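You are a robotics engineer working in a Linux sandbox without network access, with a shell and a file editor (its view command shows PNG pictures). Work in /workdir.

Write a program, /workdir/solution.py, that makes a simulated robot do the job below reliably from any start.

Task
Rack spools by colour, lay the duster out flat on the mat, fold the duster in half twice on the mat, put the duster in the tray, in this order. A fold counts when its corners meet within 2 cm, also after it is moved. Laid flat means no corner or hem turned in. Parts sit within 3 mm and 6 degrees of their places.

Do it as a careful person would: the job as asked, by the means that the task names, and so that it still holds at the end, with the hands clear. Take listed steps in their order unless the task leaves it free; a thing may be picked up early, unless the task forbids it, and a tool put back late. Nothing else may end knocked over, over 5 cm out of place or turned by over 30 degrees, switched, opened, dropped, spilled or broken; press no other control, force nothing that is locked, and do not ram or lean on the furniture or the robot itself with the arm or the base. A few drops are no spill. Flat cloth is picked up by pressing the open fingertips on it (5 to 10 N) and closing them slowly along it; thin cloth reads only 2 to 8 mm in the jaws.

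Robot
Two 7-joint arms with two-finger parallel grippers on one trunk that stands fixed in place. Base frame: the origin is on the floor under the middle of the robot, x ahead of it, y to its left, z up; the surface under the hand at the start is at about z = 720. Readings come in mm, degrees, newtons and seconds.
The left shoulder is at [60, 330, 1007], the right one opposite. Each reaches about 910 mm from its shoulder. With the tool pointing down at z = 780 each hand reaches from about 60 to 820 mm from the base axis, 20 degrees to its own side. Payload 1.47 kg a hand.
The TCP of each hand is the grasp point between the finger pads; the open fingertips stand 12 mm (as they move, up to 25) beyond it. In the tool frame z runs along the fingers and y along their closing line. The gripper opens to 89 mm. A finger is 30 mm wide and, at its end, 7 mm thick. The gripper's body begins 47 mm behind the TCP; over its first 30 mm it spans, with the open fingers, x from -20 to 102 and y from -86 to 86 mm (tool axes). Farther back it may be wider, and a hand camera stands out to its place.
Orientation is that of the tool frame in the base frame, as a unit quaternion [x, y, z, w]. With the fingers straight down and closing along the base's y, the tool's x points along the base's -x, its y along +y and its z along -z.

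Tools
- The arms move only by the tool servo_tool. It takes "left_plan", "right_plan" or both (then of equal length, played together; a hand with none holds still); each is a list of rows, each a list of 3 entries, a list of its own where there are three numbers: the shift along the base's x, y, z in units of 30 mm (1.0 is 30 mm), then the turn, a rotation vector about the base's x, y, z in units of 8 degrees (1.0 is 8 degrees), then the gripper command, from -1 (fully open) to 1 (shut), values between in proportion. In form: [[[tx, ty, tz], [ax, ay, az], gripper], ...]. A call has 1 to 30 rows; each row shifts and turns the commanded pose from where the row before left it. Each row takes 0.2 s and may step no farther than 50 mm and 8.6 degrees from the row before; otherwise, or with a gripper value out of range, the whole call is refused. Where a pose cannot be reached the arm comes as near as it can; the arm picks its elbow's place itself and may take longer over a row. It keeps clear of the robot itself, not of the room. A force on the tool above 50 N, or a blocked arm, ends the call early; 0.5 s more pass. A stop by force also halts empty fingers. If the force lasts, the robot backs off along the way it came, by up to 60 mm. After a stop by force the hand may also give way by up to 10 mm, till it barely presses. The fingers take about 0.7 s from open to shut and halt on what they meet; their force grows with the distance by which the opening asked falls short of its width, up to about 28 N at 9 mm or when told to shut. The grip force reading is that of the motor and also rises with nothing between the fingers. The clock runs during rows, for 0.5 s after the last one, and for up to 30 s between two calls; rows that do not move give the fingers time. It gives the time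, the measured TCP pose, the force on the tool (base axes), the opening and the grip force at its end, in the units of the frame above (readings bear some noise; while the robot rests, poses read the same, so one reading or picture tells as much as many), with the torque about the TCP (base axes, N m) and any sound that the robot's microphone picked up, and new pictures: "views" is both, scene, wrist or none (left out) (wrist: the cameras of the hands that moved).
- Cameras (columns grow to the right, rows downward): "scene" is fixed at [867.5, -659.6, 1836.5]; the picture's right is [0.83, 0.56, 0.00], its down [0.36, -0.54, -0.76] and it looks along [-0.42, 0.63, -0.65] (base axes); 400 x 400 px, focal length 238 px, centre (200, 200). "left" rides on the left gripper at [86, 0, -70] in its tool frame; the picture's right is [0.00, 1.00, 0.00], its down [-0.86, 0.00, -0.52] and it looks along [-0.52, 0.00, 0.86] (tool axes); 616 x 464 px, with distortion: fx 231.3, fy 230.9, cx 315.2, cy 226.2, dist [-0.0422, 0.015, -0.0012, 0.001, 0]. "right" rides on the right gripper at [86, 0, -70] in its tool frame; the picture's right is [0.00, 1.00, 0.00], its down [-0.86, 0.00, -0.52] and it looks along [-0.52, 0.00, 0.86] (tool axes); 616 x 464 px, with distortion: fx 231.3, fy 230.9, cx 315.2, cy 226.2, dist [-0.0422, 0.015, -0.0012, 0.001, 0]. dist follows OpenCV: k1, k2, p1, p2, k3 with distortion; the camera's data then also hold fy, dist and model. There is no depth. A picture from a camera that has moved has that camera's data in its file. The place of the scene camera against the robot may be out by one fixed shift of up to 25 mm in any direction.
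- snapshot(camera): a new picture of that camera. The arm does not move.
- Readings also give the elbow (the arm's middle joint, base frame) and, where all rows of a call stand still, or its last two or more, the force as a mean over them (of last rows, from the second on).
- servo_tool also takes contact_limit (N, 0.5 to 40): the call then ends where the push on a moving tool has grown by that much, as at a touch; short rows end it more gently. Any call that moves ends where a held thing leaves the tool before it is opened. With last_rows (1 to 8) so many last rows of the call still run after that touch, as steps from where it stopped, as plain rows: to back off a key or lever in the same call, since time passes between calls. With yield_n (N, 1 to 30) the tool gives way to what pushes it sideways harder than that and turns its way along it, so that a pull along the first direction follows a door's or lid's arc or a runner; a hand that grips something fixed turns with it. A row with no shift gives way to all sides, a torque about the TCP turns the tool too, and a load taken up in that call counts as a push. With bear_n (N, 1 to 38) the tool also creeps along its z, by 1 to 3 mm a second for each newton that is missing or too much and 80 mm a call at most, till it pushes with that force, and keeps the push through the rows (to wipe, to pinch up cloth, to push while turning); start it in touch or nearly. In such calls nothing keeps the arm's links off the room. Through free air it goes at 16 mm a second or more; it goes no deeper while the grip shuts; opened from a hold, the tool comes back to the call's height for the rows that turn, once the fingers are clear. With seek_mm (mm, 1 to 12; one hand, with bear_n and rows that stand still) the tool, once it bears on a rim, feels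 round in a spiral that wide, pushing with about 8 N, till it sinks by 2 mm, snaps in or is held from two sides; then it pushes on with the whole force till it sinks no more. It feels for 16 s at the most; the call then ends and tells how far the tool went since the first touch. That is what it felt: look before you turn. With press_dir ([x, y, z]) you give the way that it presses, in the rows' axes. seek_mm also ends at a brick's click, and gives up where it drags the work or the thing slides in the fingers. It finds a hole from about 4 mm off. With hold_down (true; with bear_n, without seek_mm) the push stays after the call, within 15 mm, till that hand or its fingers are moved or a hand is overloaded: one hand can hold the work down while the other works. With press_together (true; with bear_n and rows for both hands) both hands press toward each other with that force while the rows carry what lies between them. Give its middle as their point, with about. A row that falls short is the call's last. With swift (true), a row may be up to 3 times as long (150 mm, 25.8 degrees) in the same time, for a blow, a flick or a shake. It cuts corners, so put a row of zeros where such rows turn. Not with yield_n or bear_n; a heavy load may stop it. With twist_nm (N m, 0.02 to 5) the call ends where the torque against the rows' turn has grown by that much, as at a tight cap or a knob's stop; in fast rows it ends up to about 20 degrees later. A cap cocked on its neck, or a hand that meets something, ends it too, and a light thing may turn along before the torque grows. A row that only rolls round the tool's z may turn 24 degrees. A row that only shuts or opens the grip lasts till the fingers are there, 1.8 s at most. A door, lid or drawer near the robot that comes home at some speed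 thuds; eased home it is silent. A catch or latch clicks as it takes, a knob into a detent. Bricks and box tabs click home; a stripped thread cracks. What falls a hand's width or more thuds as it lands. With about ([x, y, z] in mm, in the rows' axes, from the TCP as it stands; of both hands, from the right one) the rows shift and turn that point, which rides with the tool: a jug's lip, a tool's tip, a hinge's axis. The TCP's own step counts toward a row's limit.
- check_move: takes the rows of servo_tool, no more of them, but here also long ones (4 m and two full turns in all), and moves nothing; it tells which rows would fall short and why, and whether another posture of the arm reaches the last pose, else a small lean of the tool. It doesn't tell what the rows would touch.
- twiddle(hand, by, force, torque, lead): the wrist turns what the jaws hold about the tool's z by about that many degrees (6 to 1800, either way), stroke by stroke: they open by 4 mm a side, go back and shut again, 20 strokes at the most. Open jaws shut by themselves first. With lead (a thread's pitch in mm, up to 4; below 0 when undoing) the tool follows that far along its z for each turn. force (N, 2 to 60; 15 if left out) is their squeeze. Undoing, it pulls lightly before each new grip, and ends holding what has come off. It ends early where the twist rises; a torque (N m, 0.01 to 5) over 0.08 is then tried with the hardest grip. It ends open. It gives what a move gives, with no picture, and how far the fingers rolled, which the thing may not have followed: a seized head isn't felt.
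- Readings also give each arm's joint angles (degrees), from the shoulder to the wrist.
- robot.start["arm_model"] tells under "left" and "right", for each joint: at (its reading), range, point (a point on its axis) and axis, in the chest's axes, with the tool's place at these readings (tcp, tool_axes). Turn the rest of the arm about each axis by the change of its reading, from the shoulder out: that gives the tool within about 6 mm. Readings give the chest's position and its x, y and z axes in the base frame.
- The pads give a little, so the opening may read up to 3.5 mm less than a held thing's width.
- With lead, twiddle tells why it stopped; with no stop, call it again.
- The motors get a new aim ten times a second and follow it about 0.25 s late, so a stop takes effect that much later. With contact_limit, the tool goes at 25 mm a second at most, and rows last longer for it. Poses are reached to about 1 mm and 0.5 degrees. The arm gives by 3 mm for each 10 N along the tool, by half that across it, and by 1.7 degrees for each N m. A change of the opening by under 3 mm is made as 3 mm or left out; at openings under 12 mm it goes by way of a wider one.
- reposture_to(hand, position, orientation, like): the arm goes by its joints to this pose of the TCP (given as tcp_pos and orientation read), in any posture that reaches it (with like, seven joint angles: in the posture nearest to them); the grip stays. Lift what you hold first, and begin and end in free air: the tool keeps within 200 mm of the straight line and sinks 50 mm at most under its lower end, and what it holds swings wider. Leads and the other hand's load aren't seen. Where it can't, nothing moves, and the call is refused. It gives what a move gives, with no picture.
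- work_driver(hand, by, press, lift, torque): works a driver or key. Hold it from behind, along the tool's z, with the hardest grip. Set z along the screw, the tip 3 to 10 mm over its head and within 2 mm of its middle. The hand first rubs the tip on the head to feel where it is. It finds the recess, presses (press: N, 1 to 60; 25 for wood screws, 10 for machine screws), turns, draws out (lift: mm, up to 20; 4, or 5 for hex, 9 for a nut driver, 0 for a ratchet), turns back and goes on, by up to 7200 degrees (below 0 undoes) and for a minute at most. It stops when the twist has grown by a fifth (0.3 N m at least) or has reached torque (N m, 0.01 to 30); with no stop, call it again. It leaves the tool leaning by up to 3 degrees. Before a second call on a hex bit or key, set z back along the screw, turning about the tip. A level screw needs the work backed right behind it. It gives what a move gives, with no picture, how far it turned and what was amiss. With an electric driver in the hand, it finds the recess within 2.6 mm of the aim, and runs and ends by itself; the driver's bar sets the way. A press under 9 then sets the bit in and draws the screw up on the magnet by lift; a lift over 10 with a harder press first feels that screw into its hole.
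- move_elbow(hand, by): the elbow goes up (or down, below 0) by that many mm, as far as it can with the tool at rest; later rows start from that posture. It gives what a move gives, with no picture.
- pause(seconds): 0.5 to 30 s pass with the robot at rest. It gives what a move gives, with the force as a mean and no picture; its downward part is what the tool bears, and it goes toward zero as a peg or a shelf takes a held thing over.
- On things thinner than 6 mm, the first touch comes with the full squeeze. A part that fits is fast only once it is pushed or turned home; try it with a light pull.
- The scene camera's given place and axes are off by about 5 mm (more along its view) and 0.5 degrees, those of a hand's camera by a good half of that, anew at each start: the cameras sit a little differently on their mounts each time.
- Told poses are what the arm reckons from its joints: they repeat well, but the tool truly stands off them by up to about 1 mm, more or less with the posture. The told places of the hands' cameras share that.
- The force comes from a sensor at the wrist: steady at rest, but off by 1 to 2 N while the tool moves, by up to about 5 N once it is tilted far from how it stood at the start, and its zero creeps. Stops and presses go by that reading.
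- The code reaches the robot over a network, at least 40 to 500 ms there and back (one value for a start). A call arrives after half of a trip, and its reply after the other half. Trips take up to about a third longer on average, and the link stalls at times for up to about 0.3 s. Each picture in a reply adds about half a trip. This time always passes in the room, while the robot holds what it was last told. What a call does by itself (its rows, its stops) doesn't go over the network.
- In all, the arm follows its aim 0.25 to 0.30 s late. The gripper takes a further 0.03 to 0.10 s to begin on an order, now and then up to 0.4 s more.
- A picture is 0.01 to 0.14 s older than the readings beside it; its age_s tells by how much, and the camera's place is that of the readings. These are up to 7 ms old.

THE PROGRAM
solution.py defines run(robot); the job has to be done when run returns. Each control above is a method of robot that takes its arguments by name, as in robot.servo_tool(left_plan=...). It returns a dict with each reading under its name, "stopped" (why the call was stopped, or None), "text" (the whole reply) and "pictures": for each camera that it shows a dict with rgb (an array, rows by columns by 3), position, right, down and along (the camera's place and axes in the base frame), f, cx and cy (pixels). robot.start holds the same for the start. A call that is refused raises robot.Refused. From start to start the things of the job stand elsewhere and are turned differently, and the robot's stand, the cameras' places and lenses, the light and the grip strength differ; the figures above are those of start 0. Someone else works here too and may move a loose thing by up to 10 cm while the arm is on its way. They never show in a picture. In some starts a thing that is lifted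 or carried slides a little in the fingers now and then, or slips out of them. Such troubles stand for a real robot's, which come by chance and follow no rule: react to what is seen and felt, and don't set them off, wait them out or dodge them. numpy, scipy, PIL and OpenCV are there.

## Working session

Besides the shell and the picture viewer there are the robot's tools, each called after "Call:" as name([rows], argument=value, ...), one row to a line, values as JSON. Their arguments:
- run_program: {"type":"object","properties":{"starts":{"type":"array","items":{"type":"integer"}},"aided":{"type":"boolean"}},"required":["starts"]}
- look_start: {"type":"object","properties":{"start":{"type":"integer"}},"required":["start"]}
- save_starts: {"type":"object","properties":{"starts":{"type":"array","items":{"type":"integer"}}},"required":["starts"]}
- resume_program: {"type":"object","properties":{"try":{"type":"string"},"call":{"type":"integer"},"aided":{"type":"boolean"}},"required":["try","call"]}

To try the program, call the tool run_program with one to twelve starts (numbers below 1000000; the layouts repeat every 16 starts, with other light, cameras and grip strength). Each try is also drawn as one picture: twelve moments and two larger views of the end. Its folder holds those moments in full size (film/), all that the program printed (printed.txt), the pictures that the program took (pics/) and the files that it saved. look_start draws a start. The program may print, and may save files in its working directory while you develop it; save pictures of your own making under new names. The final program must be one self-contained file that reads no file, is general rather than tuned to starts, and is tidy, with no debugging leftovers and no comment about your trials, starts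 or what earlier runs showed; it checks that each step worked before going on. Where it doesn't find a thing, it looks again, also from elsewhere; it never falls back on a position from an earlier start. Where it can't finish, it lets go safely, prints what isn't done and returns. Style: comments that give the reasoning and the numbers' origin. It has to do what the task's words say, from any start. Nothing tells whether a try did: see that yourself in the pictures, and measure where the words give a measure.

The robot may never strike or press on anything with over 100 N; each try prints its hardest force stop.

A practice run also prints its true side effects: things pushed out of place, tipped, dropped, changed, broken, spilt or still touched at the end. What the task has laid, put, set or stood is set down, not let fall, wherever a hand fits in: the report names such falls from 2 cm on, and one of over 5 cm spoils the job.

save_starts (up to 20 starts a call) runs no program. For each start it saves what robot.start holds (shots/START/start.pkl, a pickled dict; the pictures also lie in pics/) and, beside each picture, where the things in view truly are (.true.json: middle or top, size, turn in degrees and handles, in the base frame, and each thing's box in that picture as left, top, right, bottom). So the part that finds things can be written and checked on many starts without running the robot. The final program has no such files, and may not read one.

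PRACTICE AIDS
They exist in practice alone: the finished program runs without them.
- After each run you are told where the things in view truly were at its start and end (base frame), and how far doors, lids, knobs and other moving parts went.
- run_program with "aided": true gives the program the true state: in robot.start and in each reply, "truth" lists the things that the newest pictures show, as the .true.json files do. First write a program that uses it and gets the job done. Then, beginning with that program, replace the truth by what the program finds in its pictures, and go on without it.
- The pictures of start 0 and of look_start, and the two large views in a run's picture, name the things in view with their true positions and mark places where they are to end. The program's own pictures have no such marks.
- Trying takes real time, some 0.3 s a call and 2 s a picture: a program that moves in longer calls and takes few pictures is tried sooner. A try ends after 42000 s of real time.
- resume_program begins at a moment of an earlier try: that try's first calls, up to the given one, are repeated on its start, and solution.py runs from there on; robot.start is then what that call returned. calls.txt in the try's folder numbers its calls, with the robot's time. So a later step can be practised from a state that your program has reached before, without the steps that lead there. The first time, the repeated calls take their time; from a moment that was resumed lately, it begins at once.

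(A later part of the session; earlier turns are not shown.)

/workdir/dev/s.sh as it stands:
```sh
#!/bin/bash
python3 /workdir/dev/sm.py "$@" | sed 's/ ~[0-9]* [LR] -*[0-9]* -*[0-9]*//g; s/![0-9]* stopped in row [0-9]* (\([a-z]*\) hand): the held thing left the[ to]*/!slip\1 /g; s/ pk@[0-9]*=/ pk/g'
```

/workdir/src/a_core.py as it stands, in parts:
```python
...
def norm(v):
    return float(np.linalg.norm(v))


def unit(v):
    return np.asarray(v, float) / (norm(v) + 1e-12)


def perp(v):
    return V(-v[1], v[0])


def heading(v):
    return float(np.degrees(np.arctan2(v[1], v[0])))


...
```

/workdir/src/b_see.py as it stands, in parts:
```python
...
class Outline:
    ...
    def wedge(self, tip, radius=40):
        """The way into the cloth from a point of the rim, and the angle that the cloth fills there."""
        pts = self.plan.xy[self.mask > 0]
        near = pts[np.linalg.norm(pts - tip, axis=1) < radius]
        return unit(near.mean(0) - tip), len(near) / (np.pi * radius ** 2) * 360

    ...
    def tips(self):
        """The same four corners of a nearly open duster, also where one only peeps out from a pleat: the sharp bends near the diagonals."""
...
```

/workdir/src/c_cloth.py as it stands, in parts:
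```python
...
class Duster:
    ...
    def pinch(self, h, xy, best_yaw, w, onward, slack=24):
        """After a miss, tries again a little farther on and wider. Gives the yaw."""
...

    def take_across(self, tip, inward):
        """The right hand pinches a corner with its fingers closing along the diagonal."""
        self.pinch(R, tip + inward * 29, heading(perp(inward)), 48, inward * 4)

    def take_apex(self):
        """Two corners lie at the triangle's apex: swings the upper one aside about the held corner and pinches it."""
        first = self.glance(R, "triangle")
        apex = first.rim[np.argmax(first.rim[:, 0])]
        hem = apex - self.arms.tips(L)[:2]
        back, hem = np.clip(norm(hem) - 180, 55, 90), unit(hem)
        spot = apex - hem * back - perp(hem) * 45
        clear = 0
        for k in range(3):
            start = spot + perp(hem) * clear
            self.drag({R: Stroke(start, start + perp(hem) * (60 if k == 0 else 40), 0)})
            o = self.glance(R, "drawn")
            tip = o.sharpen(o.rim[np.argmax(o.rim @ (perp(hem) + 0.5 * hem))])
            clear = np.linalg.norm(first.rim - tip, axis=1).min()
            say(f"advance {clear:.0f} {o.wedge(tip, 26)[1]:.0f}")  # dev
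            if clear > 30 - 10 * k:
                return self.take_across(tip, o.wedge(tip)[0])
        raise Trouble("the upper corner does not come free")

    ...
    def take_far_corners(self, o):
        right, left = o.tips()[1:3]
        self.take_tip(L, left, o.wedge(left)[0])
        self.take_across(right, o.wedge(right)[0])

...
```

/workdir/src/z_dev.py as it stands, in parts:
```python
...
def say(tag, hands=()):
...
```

```bash
cd /workdir && cat src/d_spool.py
```

```text
SPOOL_R, SPOOL_H = 23.2, 52.0
DISC_R, DISC_Z, PEG_Z = 27.0, 738.5, 778.0
GRIP_DEPTH = 15.0


def ring(centre, radius, n=48):
    return np.asarray(centre, float) + level(np.multiply.outer(np.atleast_1d(radius), direction(np.arange(n) * 360 / n).T), 0)


def rim_pixels(view, centre, radius, span):
    """Pixels of the sharpest colour step on 48 spokes about a level circle."""
    r = radius + np.arange(-span - 1, span + 1.01, 0.25)
    rgb, clear = view.sample(ring(centre, r))
    step = cv2.blur(np.linalg.norm(rgb[8:].astype(float) - rgb[:-8], axis=2), (1, 5))
    weight = np.maximum(step - 0.6 * step.max(0), 0) * (abs(r[4:-4, None] - r[4:-4][step.argmax(0)]) < 2.5) + 1e-9
    at = r[4:-4] @ weight / weight.sum(0)
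    return view.pixels(centre + (ring((0, 0, 0), 1)[0] * at[:, None])[clear.all(0) & (step.max(0) > 8)])


def fit_circle(view, centre, radius, span=5.0):
    """A level circle near the guess: its centre, its radius and the share of its rim that was seen."""
    q, share = V(*centre[:2], radius), 0.0
    for reach in (span, 2.5):
        px = rim_pixels(view, V(*q[:2], centre[2]), q[2], reach)
        if len(px) < 16:
            return centre, radius, 0.0
        xy = view.on_plane(px, centre[2])[:, :2]
        fit = least_squares(lambda c: np.linalg.norm(xy - c[:2], axis=1) - c[2], q, loss="cauchy", f_scale=0.5)
        q, share = fit.x, np.sum(abs(fit.fun) < 1.0) / 48
    return V(*q[:2], centre[2]), q[2], share


def peaks(score, least, apart):
    top = (score >= cv2.dilate(score, np.ones((apart, apart)))) & (score > least)
    return sorted(np.argwhere(top)[:, ::-1], key=lambda c: -score[c[1], c[0]])


def colour_at(view, pts):
    rgb, clear = view.sample(np.reshape(pts, (1, -1, 3)))
    return np.median(rgb[clear], axis=0) if clear.sum() >= 6 else None


def find_flanges(view, centre, half, z):
    """Spool tops near level z: an even, pale ring round a dark bore. Gives each one's centre and radius as drawn on that level."""
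    plan = Plan(centre, half, z, 1.5)
    rgb, clear = plan.draw(view)
    pale = rgb.min(2).astype(np.float32) + 1
    r = np.hypot(*np.mgrid[-12:13, -12:13]) * plan.scale
    face, bore = (((r > a) & (r < b)) / np.sum((r > a) & (r < b)) for a, b in ((9, 18), (-1, 3.5)))
    mean = cv2.filter2D(pale, -1, face)
    spread = np.sqrt(np.maximum(cv2.filter2D(pale * pale, -1, face) - mean * mean, 0))
    score = (mean - cv2.filter2D(pale, -1, bore) - 2 * spread) / (mean + 20) * clear * (cv2.filter2D(rgb.max(2).astype(np.float32), -1, face) < 1.35 * mean)
    found = []
    for cell in peaks(score, 0.3, 15)[:12]:
        c, radius, share = fit_circle(view, V(*plan.mm(cell), z), SPOOL_R)
        if share > 0.5 and abs(radius - SPOOL_R) < 5 and norm(c[:2] - plan.mm(cell)) < 4:
            found.append((c, radius))
    return found


def find_discs(view, centre, half):
    """The rack's free pegs: round patches with wood about them. Gives each one's centre and colour."""
    plan = Plan(centre, half, DISC_Z, 2.0)
    rgb, clear = plan.draw(view)
    soft = cv2.GaussianBlur(rgb.astype(np.float32), (0, 0), 0.7)
    score = 0
    for u in direction(np.arange(0, 360, 15)).T:
        inner, outer = (np.roll(soft, np.round(u * r / plan.scale).astype(int), (0, 1)) for r in (DISC_R - 4, DISC_R + 3))
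        score = score + np.minimum(np.linalg.norm(inner - outer, axis=2) / 35, 1) / 24
    found = []
    for cell in peaks(cv2.GaussianBlur(score * clear, (0, 0), 1.0), 0.6, 15)[:20]:
        c, radius, share = fit_circle(view, V(*plan.mm(cell), DISC_Z), DISC_R, 4)
        if share > 0.55 and abs(radius - DISC_R) < 1.5:
            wood, colour = colour_at(view, ring(c, DISC_R + 3)), colour_at(view, ring(c, (14, 21)))
            if wood is not None and blueness(wood) < blueness(np.median(rgb[clear], axis=0)) - 0.04:
                found.append((c, colour))
    return found


def thread_colour(view, top, others):
    """The colour of the thread on the side that faces the camera, where no flange hides it; None if too little shows."""
    facing = heading(view.eye[:2] - top[:2])
    pts = np.array([[*(top[:2] + 19 * direction(facing + a)), top[2] - d] for a in range(-40, 41, 10) for d in range(10, 45, 3)])
    seen = np.ones(len(pts), bool)
    for c, depths in [(top, (0,))] + [(c, (0, 15, 30)) for c in others if c is not top]:
        for z in c[2] - V(*depths):
            cross = pts + (view.eye - pts) * ((z - pts[:, 2]) / (view.eye[2] - pts[:, 2]))[:, None]
            seen &= (np.linalg.norm(cross[:, :2] - c[:2], axis=1) > SPOOL_R + 3) | (pts[:, 2] > z)
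    return colour_at(view, pts[seen]) if seen.sum() >= 18 else None


def find_lying(view, centre, half, z, step):
    """Spools on their side with the axis at level z: even thread between two pale rims. Gives score, centre and heading, best first."""
    soft = cv2.GaussianBlur(view.rgb, (0, 0), 0.7).astype(np.float32)
    layers = np.dstack([soft, cv2.dilate(soft.min(2), np.ones((2, 2)))])
    # Rows of three points over the top: the middle of each flange's rim, then the thread, which lies 2.5 mm deeper.
    model = np.array([[a, *(r * direction(up))] for a, r in ((-24.5, 22.5), (24.5, 22.5), (-17, 20), (-6, 20), (6, 20), (17, 20)) for up in (55, 90, 125)])
    plan = Plan(centre, half, z + 20, step)
    rgb, clear = plan.draw(view)
    wide = Plan(centre, 200, z, 10).draw(view)
    odd = clear & (np.linalg.norm(rgb - np.median(wide[0][wide[1]], axis=0), axis=2) > 20)
    if not odd.any():
        return []
    score, axis = np.zeros(odd.shape, np.float32), np.zeros(odd.shape)
    for turn in np.arange(0, 180, 4 * step):
        pts = level(plan.xy[odd][:30000], z)[:, None] + Rot.from_euler("z", turn, degrees=True).apply(model)
        got = cv2.remap(layers, view.pixels(pts).astype(np.float32), None, cv2.INTER_LINEAR)
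        rim, thread = got[:, :6, 3].reshape(-1, 2, 3).mean(2).min(1), got[:, 6:, :3]
        new = np.zeros_like(score)
        new.flat[np.flatnonzero(odd)[:30000]] = (rim - thread.min(2).mean(1) - 2 * thread.std(1).mean(1)) / (rim + 60)
        score, axis = np.maximum(score, new), np.where(new > score, turn, axis)
    found = []
    for c, r in peaks(score, 0.08, int(30 / step)):
        good = (np.linalg.norm(plan.xy - plan.xy[r, c], axis=2) < 14) & (score > 0.8 * score[r, c])
        found.append((score[r, c], V(*plan.xy[good].mean(0), z), heading(direction(2 * axis[good]).sum(1)) / 2))
    return found


def tone(rgb, white):
    """A colour as hue (a unit vector that shrinks to nothing for greys) and lightness, judged against a white of the same picture."""
    r, g, b = (np.asarray(rgb, float) + 12) / (np.asarray(white, float) + 12)
    hue = V(r - (g + b) / 2, 0.87 * (g - b)) / (r + g + b)
    return V(*(hue / max(norm(hue), 0.15)), (r + g + b) / 3)


def merge(items, within):
    """Groups (place, value) pairs that lie together: their mean place and the mean of the values that are known."""
    groups = []
    for place, value in items:
        near = [g for g in groups if norm(g[0][0] - place) < within]
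        (near[0] if near else groups.append([]) or groups[-1]).append((place, value))
    known = [[v for _, v in g if v is not None] for g in groups]
    return [(np.mean([p for p, _ in g], axis=0), np.mean(k, axis=0) if k else None) for g, k in zip(groups, known)]


def even_row(marks):
    """The evenly spaced straight row that most of these points lie on: its places from the near end on, or [] if there is none."""
    marks, best = np.reshape(marks, (-1, 3)), []
    for a, b in combinations(marks, 2):
        if 2 * DISC_R < norm(b - a) < 3 * DISC_R:
            start, step = a, (b - a) * np.sign(b[0] - a[0])
            for within in (14, 5, 4):
                k = np.round((marks - start) @ step / (step @ step))
                on = np.linalg.norm(marks - start - np.outer(k, step), axis=1) < within
                if len(set(k[on])) > 1:
                    step, start = np.polyfit(k[on], marks[on], 1)
            if len(set(k[on])) > max(len(best) - 1, 2) and np.ptp(k[on]) < len(set(k[on])) + 2:
                best = list(start + np.outer(np.arange(k[on].min(), k[on].max() + 1), step))
    return best


class Spools:
    """Puts each spool on the peg of its colour, with the right hand."""

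    def __init__(self, arms, mat):
        self.arms, self.mat = arms, V(*mat[:2])
        self.field = self.mat + V(55, -240), (275, 420)
        self.loose, self.racked, self.pegs, self.views, self.maybe = [], [], [], [], []
        self.home = None

    def survey(self, shift=(0, 0)):
        """Looks from both sides of the field, so that every spool shows its thread at least once."""
        self.views = [look_from(self.arms, {R: (*(self.mat + V(dx, dy) + shift), 1050, yaw)})[0] for dx, dy, yaw in ((-50, -280, -90), (40, -380, -270))]
        discs = [find_discs(view, *self.field) for view in self.views]
        # A top at the rack's height is 18 mm nearer and so looks 1.3 mm wider than one over the table.
        tops = [[view.on_plane(view.pixels(c), (DISC_Z if radius > SPOOL_R + 0.85 else self.floor(c, False)) + SPOOL_H)[0]
                 for c, radius in find_flanges(view, *self.field, TABLE_Z + SPOOL_H)] for view in self.views]
        row = even_row([c for seen in discs for c, _ in seen] + [c - V(0, 0, SPOOL_H) for c in sum(tops, []) if c[2] > DISC_Z + SPOOL_H - 5])
        if len(row) == len(self.pegs):
            self.pegs = [(c, colour) for c, (_, colour) in zip(row, self.pegs)]
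        elif len(row) > len(self.pegs) and not self.racked:
            self.pegs = [(c, None) for c in row]
        elif row:
            step = row[1] - row[0]
            self.pegs = [(row[0] + step * np.round((c - row[0]) @ step / (step @ step)), colour) for c, colour in self.pegs]
        spools, paints = [], []
        for view, seen, here in zip(self.views, discs, tops):
            seen = [(d, colour) for d, colour in seen if self.on_peg(d + V(0, 0, SPOOL_H))]
            # The white disc with its peg looks like a spool's top too.
            here = [c for c in here if self.on_peg(c) or all(norm(view.pixels(c) - view.pixels(d)) > 8 for d, _ in seen)]
            if here:
                white = np.median([colour_at(view, ring(c, (10, 16))) for c in here], axis=0)
                paints += [(c, tone(colour, white)) for c, colour in seen]
                spools += [(c, None if (colour := thread_colour(view, c, here)) is None else tone(colour, white)) for c in here]
        self.pegs = [(c, merge([(c, colour)] + paints, 12)[0][1] if colour is None else colour) for c, colour in self.pegs]
        spools = merge(spools, 12)
        self.racked = [c for c, _ in spools if self.on_peg(c)]
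        self.loose = [s for s in spools if not self.on_peg(s[0])]
        say(f"survey loose {len(self.loose)} racked {len(self.racked)} pegs {len(self.pegs)} row {len(row)}")  # dev

    def floor(self, p, rack=True):
        """The height of what a spool would rest on at this place."""
        if rack and any(norm(c[:2] - p[:2]) < 38 for c, _ in self.pegs):
            return DISC_Z
        return MAT_Z if max(abs(p[:2] - self.mat)) < 180 else TABLE_Z

    def on_peg(self, top):
        return any(norm(top - c - V(0, 0, SPOOL_H)) < 7 for c, _ in self.pegs)

    def free_pegs(self):
        return [p for p in self.pegs if not any(norm((c - p[0])[:2]) < 12 for c in self.racked)]

    def pairs(self):
        """Spools and pegs matched by colour. Thread is about 0.6 as light as the paint of its peg."""
        spools, pegs = ([t for t in things if t[1] is not None] for things in (self.loose, self.free_pegs()))
        cost = np.array([[norm(s[1] / [1, 1, 0.6] - p[1]) for p in pegs] for s in spools]).reshape(len(spools), len(pegs))
        return [(spools[i][0], pegs[j][0]) for i, j in zip(*linear_sum_assignment(cost)) if cost[i, j] < 0.6]

    def room(self, p, yaw, pitch, w=62):
        """How far the open hand stays from the other things when its TCP is at p; below 0 if it touches one or can't get there."""
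        lean = direction(yaw) * pitch
        wrist = p + attitude(yaw, lean).apply([0, 0, -150])
        camera = p + attitude(yaw, lean).apply([115, 0, -60])
        if yaw_room(R, yaw, p) < 15 or stretch_of(R, p, lean) > 632 or max(wrist[0] + 45, camera[0]) > self.mat[0] + 345:
            return -99.0
        fingers = [[x, (w / 2 + out) * s, z] for x in (-15, 0, 15) for s in (1, -1) for out, z in ((0, 22), (8, 22), (15, 0), (26, -25))]
        hand = p + attitude(yaw, lean).apply(fingers + [[x, y, -47] for x in (-20, 40, 102) for y in (-40, 0, 40)])
        things = [(c, SPOOL_R) for c in self.racked + [c for c, _ in self.loose] if norm((c - p)[:2]) > 20]
        things += [(c, 34) for c, _ in self.pegs] + [(V(*c[:2], PEG_Z), 4) for c, _ in self.pegs]
        return min([15.0] + [np.where(hand[:, 2] < c[2] + 3, np.linalg.norm(hand[:, :2] - c[:2], axis=1), 99).min() - r for c, r in things])

    def grasp(self, top, peg):
        """Room, yaw and pitch for taking a standing spool. The pitch stays as the hand turns, so it must suit the peg too."""
        pitches = [a for a in (0, -8, -16, -24, -32) if stretch_of(R, V(*peg[:2], 780), V(-a, 0)) < 630]
        options = [(self.room(top - V(0, 0, GRIP_DEPTH), yaw, pitch), yaw, pitch) for pitch in pitches for yaw in np.arange(-360, 30, 15.0)]
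        return max(options, key=lambda o: o[0] + o[2] / 4 - abs(o[1] + 180) / 60, default=(-99.0, 0, 0))

    def ease(self, top, peg):
        """Spools with room for the fingers and a free way to their peg go first, and among them those near the rack."""
        way = np.linspace(top[:2], peg[:2] - V(0, 72), 12)
        blocking = sum(np.linalg.norm(way - c[:2], axis=1).min() < 66 for c, _ in self.loose if c is not top)
        return min(self.grasp(top, peg)[0], 6) - 3 * blocking - 0.005 * abs(top[1] - peg[1])

    def holding(self):
        return self.arms.asked[R] == 0 and 38 < self.arms.gap(R) < 56

    def seize(self, p, yaw, pitch):
        """Comes straight down from above, feeling for anything in the way, and shuts."""
        arms = self.arms
        self.home = p, yaw, pitch
        arms.move({R: dict(p=V(*p[:2], max(p[2] + 50, 815)))})
        arms.move({R: dict(p=p)}, step=5, contact_limit=4)
        arms.move({R: dict(w=0)}, may_stop=True)
        if not self.holding():
            raise Trouble("the fingers did not close on the spool")
        self.loose = [s for s in self.loose if norm((s[0] - p)[:2]) > 20]

    def carry(self, stops, yaw, lean):
        """Carries a spool 10 mm over the table, so that it stays standing if it slips, and higher only over things in the way."""
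        path = [self.arms.pos(R)[:2]]
        for stop in stops:
            path += list(np.linspace(path[-1], stop[:2], 2 + int(norm(stop[:2] - path[-1]) / 20))[1:])
        # (top, how near the spool or the fingers come to touch it, room to leave). A spool can slide by 39 mm and still be held.
        things = [(c, 50, 41) for c in self.racked + [c for c, _ in self.loose]] + [(c, 66, 10) for c in self.racked + [c for c, _ in self.loose]]
        things += [(c, 62, 10) for c, _ in self.pegs] + [(V(*c[:2], PEG_Z), 40, 41) for c, _ in self.pegs]
        # While a spool is not accounted for it may lie anywhere.
        low = MAT_Z + 8 + 50 * (len(self.loose) + 1 < len(self.free_pegs()))
        foot = [max([low] + [c[2] + room for c, near, room in things if norm(c[:2] - xy) < near]) for xy in path]
        legs = [{R: dict(p=V(*xy, max(foot[max(i - 1, 0):i + 2]) + SPOOL_H - GRIP_DEPTH))} for i, xy in enumerate(path)]
        self.arms.move(legs[0], {R: dict(yaw=yaw, lean=lean)}, *legs[1:], {R: {}}, step=40, turn=16, swift=True)
        if not self.holding():
            raise Trouble("a spool slipped out")

    def take(self, top, peg):
        """Looks once more from just above the spool, since it may have been moved, and takes it. Gives the hand's pitch."""
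        for _ in range(3):
            room, yaw, pitch = self.grasp(top, peg)
            if room < -8:
                raise Trouble("the hand can't get at a spool")
            self.arms.travel({R: dict(p=V(*top[:2], top[2] + 64), yaw=yaw, lean=direction(yaw) * pitch, w=62)}, {R: {}, "rows": 2}, views="wrist")
            seen = [c for c, radius in find_flanges(self.arms.view(R), top, 18, top[2]) if abs(radius - SPOOL_R) < 1.5]
            if not seen:
                break
            top, moved = seen[0], norm(seen[0] - top)
            say(f"take room {room:.0f} moved {moved:.1f} {top.round(1)}", [R])  # dev
            if moved < 8:
                self.seize(top - V(0, 0, GRIP_DEPTH), yaw, pitch)
                return pitch
        raise Trouble("a spool has gone from its place")

    def sight(self, peg):
        """The peg's place from 200 mm above it, unless a spool stands on its disc."""
        if any(norm((c - peg)[:2]) < DISC_R + SPOOL_R for c, _ in self.loose):
            return peg
        view, = look_from(self.arms, {R: (peg[0] - 70, peg[1], 870, -180)})
        disc, _, share = fit_circle(view, peg, DISC_R)
        say(f"disc {(disc - peg).round(1)} share {share:.2f}")  # dev
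        if share < 0.5 or norm(disc - peg) > 5:
            raise Trouble("a peg is not where it was")
        return disc

    def put(self, disc, pitch):
        """Comes to the peg from beside the rack, with the fingers closing across it, and lowers the spool until it stands."""
        arms = self.arms
        self.carry([disc + V(0, 72 * np.sign(arms.pos(R)[1] - disc[1]), 0), disc], -180, V(-pitch, 0))
        seat = disc + V(0, 0, SPOOL_H - GRIP_DEPTH)
        for second in (False, True):
            if second:
                arms.move({R: {}, "rows": 3}, bear_n=8, seek_mm=5, press_dir=[0, 0, -1], may_stop=True)
            arms.move({R: dict(z=seat[2] - 8)}, step=5, contact_limit=6, may_stop=True)
            high = arms.pos(R)[2] - seat[2]
            say(f"down {(arms.pos(R) - seat).round(1)}")  # dev
            # On the peg's top it stops 40 mm high, and is then worth a search for the bore; higher, it has slid and is better taken anew.
            if not self.holding() or not -6 < high < 45:
                break
            if high < 36:
                self.release()
                self.racked.append(disc + V(0, 0, SPOOL_H))
                return
        raise Trouble("a spool does not go on its peg")

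    def set_down(self, p, yaw, pitch, tip_to=None):
        """Carries the spool to this pose, and lowers it until it rests."""
        self.carry([p], yaw, direction(yaw) * pitch)
        if tip_to is not None:
            self.arms.move({R: dict(z=self.arms.pos(R)[2] + 6)}, {R: dict(lean=direction(yaw) * tip_to)}, {R: {}})
        self.arms.move({R: dict(z=p[2] - 8)}, step=5, contact_limit=4, may_stop=True)
        self.release()

    def release(self):
        arms = self.arms
        arms.move({R: dict(w=min(max(arms.gap(R) + 16, 60), 70))}, may_stop=True)
        arms.move({R: dict(z=max(arms.pos(R)[2], 845))}, step=25, may_stop=True)

    def fallen(self):
        """A spool that lies on its side: whatever looks like one in the survey is checked from straight above."""
        standing = [c - V(0, 0, d) for c in self.racked + [c for c, _ in self.loose] for d in (0, 26, 52)]
        maybe = [(score, c) for view in self.views for score, c, _ in find_lying(view, *self.field, TABLE_Z + 22.5, 3.0)
                 if all(norm(view.pixels(c) - view.pixels(s)) > 12 for s in standing)]
        log("maybe", [(round(float(s), 2), c[:2].round().tolist()) for s, c in maybe])  # dev
        self.maybe = [c for c, score in sorted(merge([(c, score) for score, c in maybe], 25), key=lambda m: -m[1])[:5]]
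        for c in self.maybe:
            for _ in range(2):
                yaw = azimuth(R, c) - 180
                view, = look_from(self.arms, {R: (*(c[:2] + 70 * direction(yaw)), 890, yaw)})
                found = find_lying(view, c, 30, self.floor(c) + 22.5, 1.0)
                log("close", c.round(), [(round(float(s), 2), p.round(1).tolist(), round(a)) for s, p, a in found[:2]])  # dev
                if not found or found[0][0] < 0.15:
                    break
                if norm((found[0][1] - c)[:2]) < 12:
                    return found[0][1:]
                c = found[0][1]
        return None

    def stand_up(self, centre, axis):
        """Takes a lying spool and stands it on a free place, or just lays it there if only a grip by its ends finds room.

        With the camera side down the hand may lean 20 degrees before it meets the table, with it up 68; the two make a quarter turn.
        """
        p = centre + V(0, 0, 10)
        options = [(self.room(p, yaw, pitch, w) - cost, yaw, pitch, w, along) for along, pitch, w, cost in ((0, 20, 62, 0), (0, 0, 62, 9), (90, 0, 70, 9))
                   for yaw in wind(R, axis + along + V(0, 180), p)]
        _, yaw, pitch, w, along = max(options)
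        say(f"stand {[round(o[0]) for o in options]}")  # dev
        if self.room(p, yaw, pitch, w) < -8:
            raise Trouble("the hand can't get at a fallen spool")
        self.arms.travel({R: dict(p=V(*p[:2], 850), yaw=yaw, lean=direction(yaw) * pitch, w=w)})
        self.seize(p, yaw, pitch)
        # Places on the spool's own side of the rack; the one with the most room for the spool and the wrist behind it is taken.
        side = np.sign(p[1] - self.pegs[0][0][1])
        spots = [V(x, self.pegs[0][0][1] + side * dy, TABLE_Z + 28) for x in (500, 600) for dy in (150, 250)]
        others = [c for c in self.maybe + [c for c, _ in self.loose] if norm((c - p)[:2]) > 30]
        spot = max(spots, key=lambda s: min([120] + [norm(c[:2] - s[:2] + V(back, 0)) for c in others for back in (0, 80, 160)]))
        self.set_down(spot, along - 180, pitch, -68 if pitch else None)

    def rack_all(self):
        """True once a survey shows a spool on every peg. Each round of trouble starts from a new survey, from a new place."""
        fruitless = 0
        for attempt in range(16):
            try:
                self.survey(direction(137 * attempt) * 45 * (attempt > 1))
                pairs = self.pairs()
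                if self.pegs and not self.free_pegs() and not self.loose:
                    return True
                # A fallen spool goes first, as it could lie in the way of the others.
                if len(self.loose) < len(self.free_pegs()) and (lying := self.fallen()):
                    self.stand_up(*lying)
                    continue
                if not pairs and (fruitless := fruitless + 1) > 3:
                    break
                while pairs:
                    top, peg = pairs.pop(max(range(len(pairs)), key=lambda i: self.ease(*pairs[i])))
                    disc = self.sight(peg)
                    self.put(disc, self.take(top, disc))
            except Trouble as trouble:
                say("trouble " + str(trouble), [R])  # dev
                self.clear_hand()
        return False

    def clear_hand(self):
        """After trouble: a spool that is still held goes back to where it came from."""
        try:
            if self.holding():
                self.set_down(*self.home)
        except Trouble:
            pass
        self.release()
```

```bash
cd /workdir && cat dev/nl.py dev/tk.py; python3 dev/nl.py 3 119 122 127 | tail -60
```

```text
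import sys,re,glob,numpy as np
# nl.py K RUNS: height history of corner K (0 NR,1 FR,2 FL,3 NL) through each smoothing
K=int(sys.argv[1]); W=((-1,-1),(1,-1),(1,1),(-1,1))[K]
for run in sys.argv[2:]:
  for d in sorted(glob.glob(f'runs/{run}_start*'),key=lambda d:int(d.split('start')[-1])):
    s=d.split('start')[-1]; cur=''
    for l in open(d+'/log.txt'):
        m=re.match(r'\[(\d+) t=\d+\] (.*?) (?:area \S+ )?open (\S+) top (\d+) (\[\[.*\]\])',l)
        if m:
            c=np.array(eval(m.group(5)))
            if m.group(2).startswith('hanging'): hang=c
            if m.group(2).startswith('laid'):
                u=c[:,:2]-c[:,:2].mean(0); k=int(np.argmax(u@W)); nr=int(np.argmax(u@(-1,-1))); nl=int(np.argmax(u@(-1,1)))
                cur=f"{run}s{s} c{k} hang NL{hang[nl].tolist()} NR{hang[nr].tolist()} d{(c[nl]-c[nr])[:2].tolist()}: {c[k,2]-723}".replace(', ',',')
            if cur and 'LOOK' in m.group(2): cur+=f" {c[k,2]-723}"
        if cur and '] pair' in l: cur+=' p'+l.split('pair ')[1].strip()
        if cur and ('FLAT' in l or 'TROUBLE' in l): print(cur[:170]); cur=''
import sys,re,glob,numpy as np
# tk.py RUNS : tip heights at FLAT (FL,NL,NR,FR), seen lifts/gaps/angles, and corner offsets after fold 1 and fold 2
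for run in sys.argv[1:]:
  for d in sorted(glob.glob(f'runs/{run}_start*'),key=lambda d:int(d.split('start')[-1])):
    s=d.split('start')[-1]; order=None; last=None; seen=''; cur=None
    for l in open(d+'/log.txt'):
        m=re.match(r'\[(\d+) t=\d+\] (.*?) (?:area \S+ )?open (\S+) top (\d+) (\[\[.*\]\])',l)
        if 'sides' in l:
            g=lambda k:(lambda a:[int(float(a[i])) for i in (2,3,0,1)])(re.search(k+r' \[(.*?)\]',l).group(1).replace(',',' ').split()) if k+' [' in l else ''
            seen=f"lf{g('lifts')} gp{g('gaps')} an{g('angles')}".replace(', ',',')
        if 'FLAT' in l and last is not None:
            c=last; u=c[:,:2]-c[:,:2].mean(0)
            order=[int(np.argmax(u@w)) for w in ((1,1),(-1,1),(-1,-1),(1,-1))]
            cur=f"{run}s{s} z{(c[order,2]-723).tolist()} {seen}".replace(', ',',')
        if 'TROUBLE' in l:
            if cur: print(cur,'X',l.split('TROUBLE')[1].split('|')[0][:30])
            cur=None
        if m:
            c=last=np.array(eval(m.group(5)))
            if cur and m.group(2).startswith('fold 1'):
                c=c[order]; cur+=f" | F1 {np.linalg.norm(c[0]-c[1]):.0f},{np.linalg.norm(c[3]-c[2]):.0f}"
            if cur and m.group(2).startswith('packet'):
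                c=c[order]; print(cur,'|',f'{np.linalg.norm(c[:,None]-c,axis=2).max():.0f}',str((c-c[3]).tolist()[:3]).replace(' ','')); cur=None
127s104 c1 hang NL[506,213,796] NR[524,-57,759] d[17,278]: 1 1 p1un3 1
127s105 c1 hang NL[522,153,780] NR[500,-102,753] d[23,267]: 10 10 p1un3 5
127s105 c3 hang NL[514,153,810] NR[496,-94,763] d[20,274]: 1 1 p1un3 1 psweep1 1 p1un3 1 proll1 1 p1un3 1 p03 1 pbend1 1 p02 1
127s106 c1 hang NL[531,32,802] NR[531,-170,772] d[-1,223]: 8 5 p1un3 5 p02 4 p1un3 3 proll1 3 p1un3 3 p02 3 p1un3 3 pbend0 3 p02 2 p1un3 3 pbend0 3 p02 3
127s106 c1 hang NL[523,31,787] NR[517,-219,771] d[-16,269]: 1 1 p1un3 1 pbend2 1
127s107 c1 hang NL[494,210,800] NR[512,-55,762] d[10,266]: 1 1 p1un3 1
127s108 c1 hang NL[522,160,802] NR[491,-105,761] d[27,270]: 1 1 p1un3 2 pbend2 0 pbend2 0 p1un3 1 p03 1 p1un2 1
127s109 c1 hang NL[516,242,799] NR[500,-19,771] d[16,270]: 1 1 p1un3 1 p1un3 1
127s110 c1 hang NL[529,86,804] NR[531,-123,770] d[-12,176]: 7 7 p1un3 7 p02 7 p1un3 7 p02 7 p1un3 7 p02 7 p1un3 7 proll1 7 p1un3 7
127s110 c1 hang NL[514,103,789] NR[523,-161,760] d[17,255]: 7 6 p1un3 9 pbend2 8 pbend2 8 p03 7 p1un2 8
127s111 c1 hang NL[519,144,777] NR[502,-113,759] d[50,214]: 1 1 p1un3 1 p1un3 1 p02 1 p1un3 1 p02 1 p1un3 1 p02 0 p1un3 1 p02 1
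127s111 c1 hang NL[518,140,808] NR[525,-105,765] d[44,259]: 15 15 p1un3 14 proll1 14 p1un3 15 proll1 16 p1un3 15 p1un3 16 proll1 16 p1un3 16 p1un3 16 pbend3 11 p02 11 p1u
127s112 c1 hang NL[520,171,806] NR[516,-19,784] d[18,291]: -2 -2 p1un3 -2 p02 0 p1un3 1 pbend2 1 p02 1 p03 1
127s113 c1 hang NL[531,149,782] NR[529,-118,769] d[11,276]: 1 1 p1un3 1 pbend2 1
127s114 c1 hang NL[514,105,790] NR[497,-169,761] d[16,277]: 3 3 p1un3 3 p02 3
127s118 c1 hang NL[530,382,799] NR[488,120,784] d[15,274]: 1 1 p1un3 1 p1un3 1 pbend2 1 pbend2 1 pbend1 1 p02 1
```

```bash
cd /workdir && dev/s.sh 127; dev/s.sh 122 | cut -c1-420
```

```text
== 104:
  @11 .29 g2.3 len376 g2.3 span391 tri@43 adv50 g2.3 @71=.91/f12 p1un3 @79=1.0/f5 FLAT g2.3/2.3 F1@88(273x151) * u 0.5 pk7 [0 0][-0.5 1.4] high 7 g2.3 pk17 pk14 pk14 pk15 [6 13][1.6 7.3] high 2 DUSTER True
== 105:
  @9 .33 g2.0 len376 g1.5 g2.0 span389 tri@46 adv54 g2.0 @74=.94/f11 p1un3 @82=1.0/f3 FLAT g2.4/2.4 F1@91(283x142) * u -1.5 pk33 [0 2][6.7 11.6] high 2 X(corners do not meet)
  @107 .28 g2.4 len324 g2.4 len367 g2.9 span392 tri@148 adv57 g2.4 @176=.81/f38 p1un3 @184=.88/f39 psweep1 @192=.93/f40 p1un3 @200=.86/f42 proll1 @208=.76/f44 p1un3 @217=.9/f15 p03 @225=.97/f10 pbend1 @233=.98/f10 p02 @241=.98/f7 FLAT g2.4/2.4 F1@250(263x151) * u -1.0 pk37 [0 0][7.5 -0.5] high -1 g3.3 pk33 pk32 pk32 pk31 [2 0][5.1 -0.6] high 2 DUSTER True
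== 106:
  @9 .27 g1.7 g2.3 len339 g2.7 span371 span388 tri@50 adv31 g2.3 @77=.75/f34 p1un3 @85=.87/f21 p02 @93=.9/f21 p1un3 @101=.94/f18 proll1 @109=.91/f37 p1un3 @117=.94/f14 p02 @126=.95/f11 p1un3 @134=.96/f13 pbend0 @140=.96/f12 p02 @148=.96/f10 p1un3 @156=.96/f12 pbend0 @162=.96/f12 p02 @170=.96/f10 X(duster does not come flat)
  @177 .96 * relay g6.1 g2.3 @202=.87/f32 p1un3 @210=.97/f8 pbend2 @218=.95/f5 FLAT g2.3/2.1 F1@228(265x149) * u -3.0 pk19 [4 0][-0.4 0.5] high 11 g6.7 pk18 pk22 pk25 pk26 [19 0][1.7 1.5] high 6 X(corners do not meet) DUSTER False
== 107:
  @9 .3 g2.1 len348 g3.1 span382 tri@42 adv33 g2.1 @70=.91/f24 p1un3 @78=1.0/f5 FLAT g2.8/2.4 F1@87(273x148) * u 0.5 pk15 [0 0][2.6 1.5] high 14 g2.1 pk13 pk13 pk14 pk15 [2 2][4.9 1.6] high 12 DUSTER True
== 108:
  @10 .3 g2.6 len372 g1.6 g1.9 span386 tri@47 adv53 g2.6 @75=.89/f19 p1un3 @83=.99/f6 pbend2 @91=.96/f11 pbend2 @99=.95/f8 p1un3 @107=1.0/f3 p03 @115=1.0/f2 p1un2 @123=.99/f5 FLAT g2.6/2.6 F1@132(273x150) * u -1.0 pk12 [0 0][2.9 0.5] high 8 g4.5 pk6 pk9 pk12 pk15 [0 5][2.9 2 ] high 5 DUSTER True
== 109:
  @11 .29 g2.0 len327 g2.4 span376 span396 tri@47 adv41 g2.8 @74=.93/f24 p1un3 @82=.93/f25 p1un3 @90=1.0/f3 FLAT g2.4/2.0 F1@99(267x151) * u 0.5 pk13 [2 0][-0.5 2.6] high 5 g2.4 pk8 pk9 pk9 pk10 [10 0][0.5 2.4] high 5 DUSTER True
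== 110:
  @10 .27 g1.3 g2.9 len344 g2.4 span372 span385 tri@51 adv29 adv53 g2.4 @86=.79/f48 p1un3 @94=.9/f31 p02 @102=.89/f32 p1un3 @110=.86/f34 p02 @118=.87/f36 p1un3 @126=.92/f32 p02 @134=.89/f32 p1un3 @142=.93/f27 proll1 @150=.89/f51 p1un3 @158=.93/f28 X(duster does not come flat)
  @166 .93 * relay g2.4 g1.9 @191=.89/f20 p1un3 @199=.99/f9 pbend2 @208=.98/f10 pbend2 @217=.95/f6 p03 @225=.98/f5 p1un2 @233=1.0/f2 FLAT g2.4/2.4 F1@242(275x150) * u -2.5 pk41 [7 0][-0.5 3.6] high 27 g2.4 pk41 pk40 pk40 pk41 [17 0][0.5 3.9] high 25 DUSTER True
== 111:
  @10 .36 g2.0 len356 g2.4 span395 tri@42 adv48 g2.4 @70=.85/f31 p1un3 @78=.92/f28 p1un3 @86=.92/f26 p02 @94=.93/f23 p1un3 @102=.92/f23 p02 @110=.93/f21 p1un3 @118=.92/f23 p02 @126=.94/f21 p1un3 @134=.92/f22 p02 @143=.93/f21 X(duster does not come flat)
  @151 .93 * relay g1.5 g2.4 g2.4 @181=.92/f29 p1un3 @189=.98/f24 proll1 @198=.9/f31 p1un3 @206=.93/f32 proll1 @214=.84/f59 p1un3 @222=.84/f56 p1un3 @230=.96/f20 proll1 @239=.9/f32 p1un3 @247=.9/f32 p1un3 @255=.98/f9 pbend3 @263=.99/f9 p02 @271=.99/f9 p1un3 @279=.99/f8 p02 @287=.97/f8 p1un3 @295=.97/f10 p02 @303=.96/f10 X(duster does not come flat) DUSTER False
== 112:
  @10 .26 g2.0 len330 !slipright g2.0 span359 span372 len315 g2.0 span359 span372 tri@69 adv37 g2.0 @97=.81/f30 p1un3 @105=.89/f25 p02 @113=.92/f19 p1un3 @121=.95/f12 pbend2 @127=.96/f10 p02 @135=.98/f4 p03 @143=1.0/f4 FLAT g2.3/2.3 F1@152(293x141) * u 0.5 pk7 [0 0][6.5 0.5] high 5 g1.7 g2.0 pk5 pk4 pk5 pk4 [0 0][5.2 1.9] high 2 DUSTER True
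== 113:
  @10 .31 g2.5 len357 g2.9 span391 tri@42 adv56 g2.9 @70=.94/f13 p1un3 @78=1.0/f6 pbend2 @84=1.0/f3 FLAT g2.5/2.5 F1@93(269x150) * u 0.5 pk12 [0 0][2.4 2.4] high 10 g2.5 pk9 pk11 pk12 pk15 [0 4][3.7 4.5] high 7 DUSTER True
== 114:
  @9 .28 g2.0 len331 g2.4 span398 tri@41 adv50 g2.0 @68=.96/f13 p1un3 @76=.99/f5 p02 @84=1.0/f2 FLAT g2.4/2.4 F1@93(274x151) * u -3.5 pk10 [0 0][-1.4 2.5] high 5 g2.4 pk8 pk6 pk7 pk8 [2 0][0.3 1.3] high 4 DUSTER True
== 118:
  @9 .27 g2.0 len371 !slipright g2.8 span388 tri@43 adv28 adv42 g2.4 @77=.9/f32 p1un3 @85=.9/f34 p1un3 @93=.99/f6 pbend2 @99=.99/f6 pbend2 @105=.99/f6 pbend1 @113=.98/f8 p02 @121=1.0/f2 FLAT g2.4/2.0 F1@130(274x148) * u 0.5 pk12 [0 0][2.9 3.5] high 11 g2.0 pk11 pk11 pk13 pk14 [0 0][3.4 3.4] high 10 DUSTER True
== 92:
  @10 .3 g2.3 len375 g2.9 span395 tri@42 adv62 g2.1 @71=.89/f33 p1un3 @79=1.0/f4 FLAT g2.3/2.3 F1@88(274x150) pk19 [0 0][1.5 4.6] high 7 * feel 0.9 [0.6 0.8 2. ] lean 10 g3.9 pk24 pk24 pk22 pk21 [0 7][6.5 8.5] high 9 * feel 1.8 [0.6 0.6 0.4] lean 1 pk20 [0 7][6.9 7.8] high 8 DUSTER True
== 93:
  @9 .29 g1.9 len304 g3.2 span317 span330 len372 g2.4 span387 tri@63 adv50 g2.4 @91=.88/f72 p1un3 @99=.88/f36 p1un3 @107=.88/f35 p1un3 @115=.88/f35 psweep1 @123=.94/f23 p1un3 @131=1.0/f7 p02 @139=1.0/f3 FLAT g2.4/2.4 F1@149(276x151) pk11 [0 0][1.7 1.6] high 3 * feel 0.6 [0.5 0.8 0.2] lean 0 g4.0 pk15 pk22 pk21 pk15 [0 9][7 6.4] high 3 * feel 1.4 [1.3 1.  0.7] lean 0 pk15 [0 5][7.2 6.9] high 4 DUSTER True
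== 94:
  @10 .27 g2.5 len320 g6.1 span341 span353 len367 g2.2 span396 tri@63 adv36 g2.2 @92=.8/f60 p1un3 @100=.95/f14 pbend1 @108=.95/f16 pbend1 @116=.95/f16 pbend0 @124=.96/f14 pbend0 @132=.95/f12 p02 @140=.98/f12 p1un3 @148=1.0/f12 p02 @156=.99/f12 p1un3 @164=1.0/f12 X(duster does not come flat)
  @172 1.0 * relay g2.5 g2.5 @198=.89/f56 p1un3 @206=1.0/f14 pbend2 @212=1.0/f14 pbend2 @218=1.0/f14 p02 @226=1.0/f12 p1un3 @234=1.0/f12 p02 @242=1.0/f12 p1un3 @250=1.0/f11 pbend1 @258=1.0/f8 pbend1 @266=1.0/f8 FLAT g8.3/2.5 F1@276(275x148) pk36 [2 4][9 7.9] high 16 X(corners do not meet) DUSTER False
== 95:
  @10 .36 g2.0 len369 g2.0 span396 tri@42 adv45 g2.0 @70=.9/f40 p1un3 @78=1.0/f4 FLAT g2.5/2.5 F1@87(275x153) pk15 [0 0][0.6 1.6] high 11 * feel 1.1 [0.4 0.7 0.4] lean 0 g2.5 pk12 pk11 pk12 pk14 [2 0][2.4 1.5] high 10 * feel 1.9 [0.7 0.9 0.8] lean 0 pk13 [0 0][2.6 1.6] high 10 DUSTER True
== 96:
  @10 .26 g2.0 len372 g2.0 span395 tri@42 adv62 g2.5 @70=.89/f66 p1un3 @78=.95/f10 p02 @86=.98/f2 FLAT g2.0/2.0 F1@95(279x152) pk16 [0 2][4.7 5.2] high 4 * feel 0.1 [0.6 0.8 0.5] lean 0 g2.0 pk17 pk16 pk16 pk15 [0 7][7.8 8.5] high 2 * feel 1.0 [0.6 0.6 0.1] lean 0 pk15 [0 7][7.3 8 ] high 2 DUSTER True
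== 97:
  @10 .31 g1.7 g2.0 len358 g8.2 span376 span388 tri@51 adv40 g2.0 @79=.83/f63 p1un3 @88=.99/f2 p03 @96=1.0/f2 p1un2 @104=.99/f3 FLAT g2.4/2.4 F1@113(271x150) pk14 [0 0][4.5 1.6] high 11 * feel 0.6 [1.  0.7 0.9] lean 0 g2.4 pk12 pk8 pk11 pk14 [0 0][3.2 2.6] high 10 * feel 1.4 [1.  1.1 0.8] lean 0 pk14 [0 0][4.1 2.6] high 10 DUSTER True
== 98:
  @9 .28 g2.5 len358 g2.1 span385 tri@41 adv62 g2.1 @70=.89/f40 p1un3 @79=.99/f11 proll1 @87=.96/f35 p1un3 @95=.95/f14 psweep1 @103=.97/f10 p1un3 @111=.97/f9 pbend1 @119=.98/f10 p02 @127=.98/f2 FLAT g2.5/2.5 F1@136(270x154) pk43 [0 3][11.4 15.2] high 5 X(corners do not meet)
  @152 .29 g3.2 len344 g12.0 len369 g2.9 span389 tri@193 adv35 g2.1 @222=.79/f32 p1un3 @230=.97/f10 pbend0 @236=.97/f11 pbend0 @242=.97/f10 proll1 @250=.94/f30 p1un3 @258=.96/f11 psweep1 @266=.97/f11 p1un3 @274=.93/f12 proll1 @282=.9/f32 p1un3 @290=.95/f12 X(duster does not come flat) DUSTER False
== 99:
  @9 .24 g13.2 len264 g2.1 len350 g2.4 span397 tri@56 adv39 g2.1 @85=.87/f34 p1un3 @93=1.0/f3 FLAT g2.4/2.4 F1@102(290x138) pk12 [0 0][1.5 -1.3] high 10 * feel 1.3 [0.5 0.5 0.2] lean 0 g2.4 pk11 pk12 pk13 pk13 [0 4][-0.1 4.8] high 5 * feel 2.0 [0.7 0.9 0.4] lean 0 pk13 [0 4][0.8 4 ] high 4 DUSTER True
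== 100:
  @10 .29 g2.3 len371 g2.1 span393 tri@43 adv22 adv55 g2.1 @79=.86/f49 p1un3 @87=1.0/f4 FLAT g2.3/2.8 F1@96(274x160) X(first fold is askew)
  @106 .53 g2.1 len304 g4.8 len285 g3.2 span298 span314 len310 g4.4 span336 span362 len314 g3.7 len324 g8.5 span338 !slipright X(duster slipped) DUSTER False
== 101:
  @10 .31 g1.9 len371 g1.6 !slipright g1.9 span383 tri@49 adv66 g1.9 @78=.88/f49 p1un3 @86=1.0/f4 FLAT g2.4/2.4 F1@95(277x153) pk8 [0 0][2.8 3.5] high 5 * feel 0.4 [0.4 0.5 0. ] lean 0 g2.4 pk11 pk7 pk7 pk8 [0 0][4.9 3.8] high 6 * feel 1.0 [0.9 0.9 0.7] lean 0 pk7 [0 0][4.8 4.4] high 7 DUSTER True
== 102:
  @9 .27 g2.0 len327 g2.4 span391 tri@41 adv53 g3.2 @69=.4 X(duster does not come flat)
  @77 .4 g2.0 len376 g2.4 span396 tri@102 adv15 adv33 g2.8 @138=.78/f35 p1un3 @146=.94/f14 pbend1 @154=.95/f15 pbend1 @162=.96/f14 p02 @170=.98/f9 p1un3 @178=.96/f10 p03 @186=.97/f10 p02 @194=.99/f9 p1un3 @202=.97/f9 p02 @210=.99/f11 p1un3 @218=.98/f9 X(duster does not come flat) DUSTER False
== 103:
  @10 .31 g1.9 len371 g1.9 span395 tri@42 adv23 adv35 g2.9 @78=.9/f58 p1un3 @86=1.0/f2 FLAT g2.6/2.6 F1@95(272x150) pk6 [0 0][2.5 3.5] high 5 * feel 0.9 [1.  1.  0.9] lean 1 g1.9 pk8 pk8 pk7 pk7 [0 2][3.5 4.5] high 2 * feel 2.1 [1.1 0.5 0.8] lean 0 pk5 [0 2][4.4 4 ] high 2 DUSTER True
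```

```bash
cd /workdir && cp src/c_cloth.py dev/c_cloth_136.py && python3 - <<'P'
p='src/c_cloth.py'; s=open(p).read()
s=s.replace('''    def take_across(self, tip, inward):
        """The right hand pinches a corner with its fingers closing along the diagonal."""
        self.pinch(R, tip + inward * 29, heading(perp(inward)), 48, inward * 4)
''','''    def take_across(self, o, tip):
        """The right hand pinches the corner next to the left hand's, with its fingers closing along the diagonal."""
        hem = unit(tip - self.arms.tips(L)[:2] - perp(unit(tip - self.arms.tips(L)[:2])) * 15)
        axes, inward = np.array([hem, perp(hem)]), -unit(hem + perp(hem))
        near = o.rim[np.linalg.norm(o.rim - tip, axis=1) < 30]
        corner = (near @ axes.T).max(0) @ axes
        say(f"across {heading(inward):.0f} wedge {heading(o.wedge(tip)[0]):.0f} corner {(corner - tip).round()} gap {((near - corner) @ inward).min():.0f}")  # dev
        self.pinch(R, corner + inward * (((near - corner) @ inward).min() + 29), heading(perp(inward)), 48, inward * 4)
''')
s=s.replace("return self.take_across(tip, o.wedge(tip)[0])","return self.take_across(o, tip)")
s=s.replace("self.take_across(right, o.wedge(right)[0])","self.take_across(o, right)")
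open(p,'w').write(s)
P
cat dev/ol.py | head -40; cat dev/top.py | head -40
```

```text
exec(open('/workdir/dev/off.py').read())
import re
# ol.py RUN what: frame() at the fold 1 looks against the truth, or lifts at every survey
r,what=sys.argv[1:3]
for d in sorted(glob.glob(f'/workdir/runs/{r}_start*')):
    s=d.split('start')[-1]
    if sys.argv[3:] and s not in sys.argv[3:]: continue
    for l in open(d+'/log.txt'):
        m=re.match(r'\[(\d+) t=\d+\] (fold 1|LOOK)',l)
        if not m: continue
        n=int(m.group(1))
        if what=='f1' and m.group(2)=='fold 1':
            v=load(files([f'{r}s{s}:{n}r'])[0]); o=Outline([v],mat_of(d)); c=np.array(tr(v,'duster')[0]['own_corners'])
            q,q2=o.frame()[0],o.corners()
            print(s,n,'frame',q[[0,3]].round().tolist(),'corners',q2[[0,3]].round().tolist(),'true',c[np.argsort(c[:,1])].round().astype(int).tolist())
        if what=='lift' and m.group(2)=='LOOK':
            fs=[f for cam in ('left','right') for f in [x for x in sorted(glob.glob(f'{d}/p*_{cam}.png')) if int(os.path.basename(x)[1:4])<=n][-2:]]
            vs=[load(f) for f in fs]; o=Outline(vs,mat_of(d)); q=o.frame()[0]
            c=np.array(tr(vs[-1],'duster')[0]['own_corners']); e=c[:,:2]-c[:,:2].mean(0); c=c[[int(np.argmax(e@w)) for w in SQUARE]]
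            print(s,n,np.round([o.lift(t) for t in o.tips()]),c[:,2]-724,'skew',round(norm(q[2]-q[0])-norm(q[3]-q[1])),round(norm((c[2]-c[0])[:2])-norm((c[3]-c[1])[:2])))
exec(open('/workdir/dev/off.py').read())
# top.py cols scale files : top views around the mat
cols,sc=int(sys.argv[1]),float(sys.argv[2])
T=[]
for f in files(sys.argv[3:]):
    v=load(f); d=tr(v,'duster'); m=mat_of(os.path.dirname(f))
    pl=Plan(m+V(0,25),(230,245),724,sc); im=pl.draw(v)[0]
    s=os.path.dirname(f).split('start')[-1]+' '+os.path.basename(f)[1:4]
    if d:
        d=d[0]
        for i,c in enumerate(d['own_corners']): mark(im,pl,v.on_plane(v.pixels(c),724)[0],txt=f'{i}')
        s+=f" {d['lies_open']} t{d['top_z']-723:.0f}"
    cv2.putText(im,s,(3,im.shape[0]-6),0,.45,(255,255,255),1)
    T.append(im)
show(T,cols)
```

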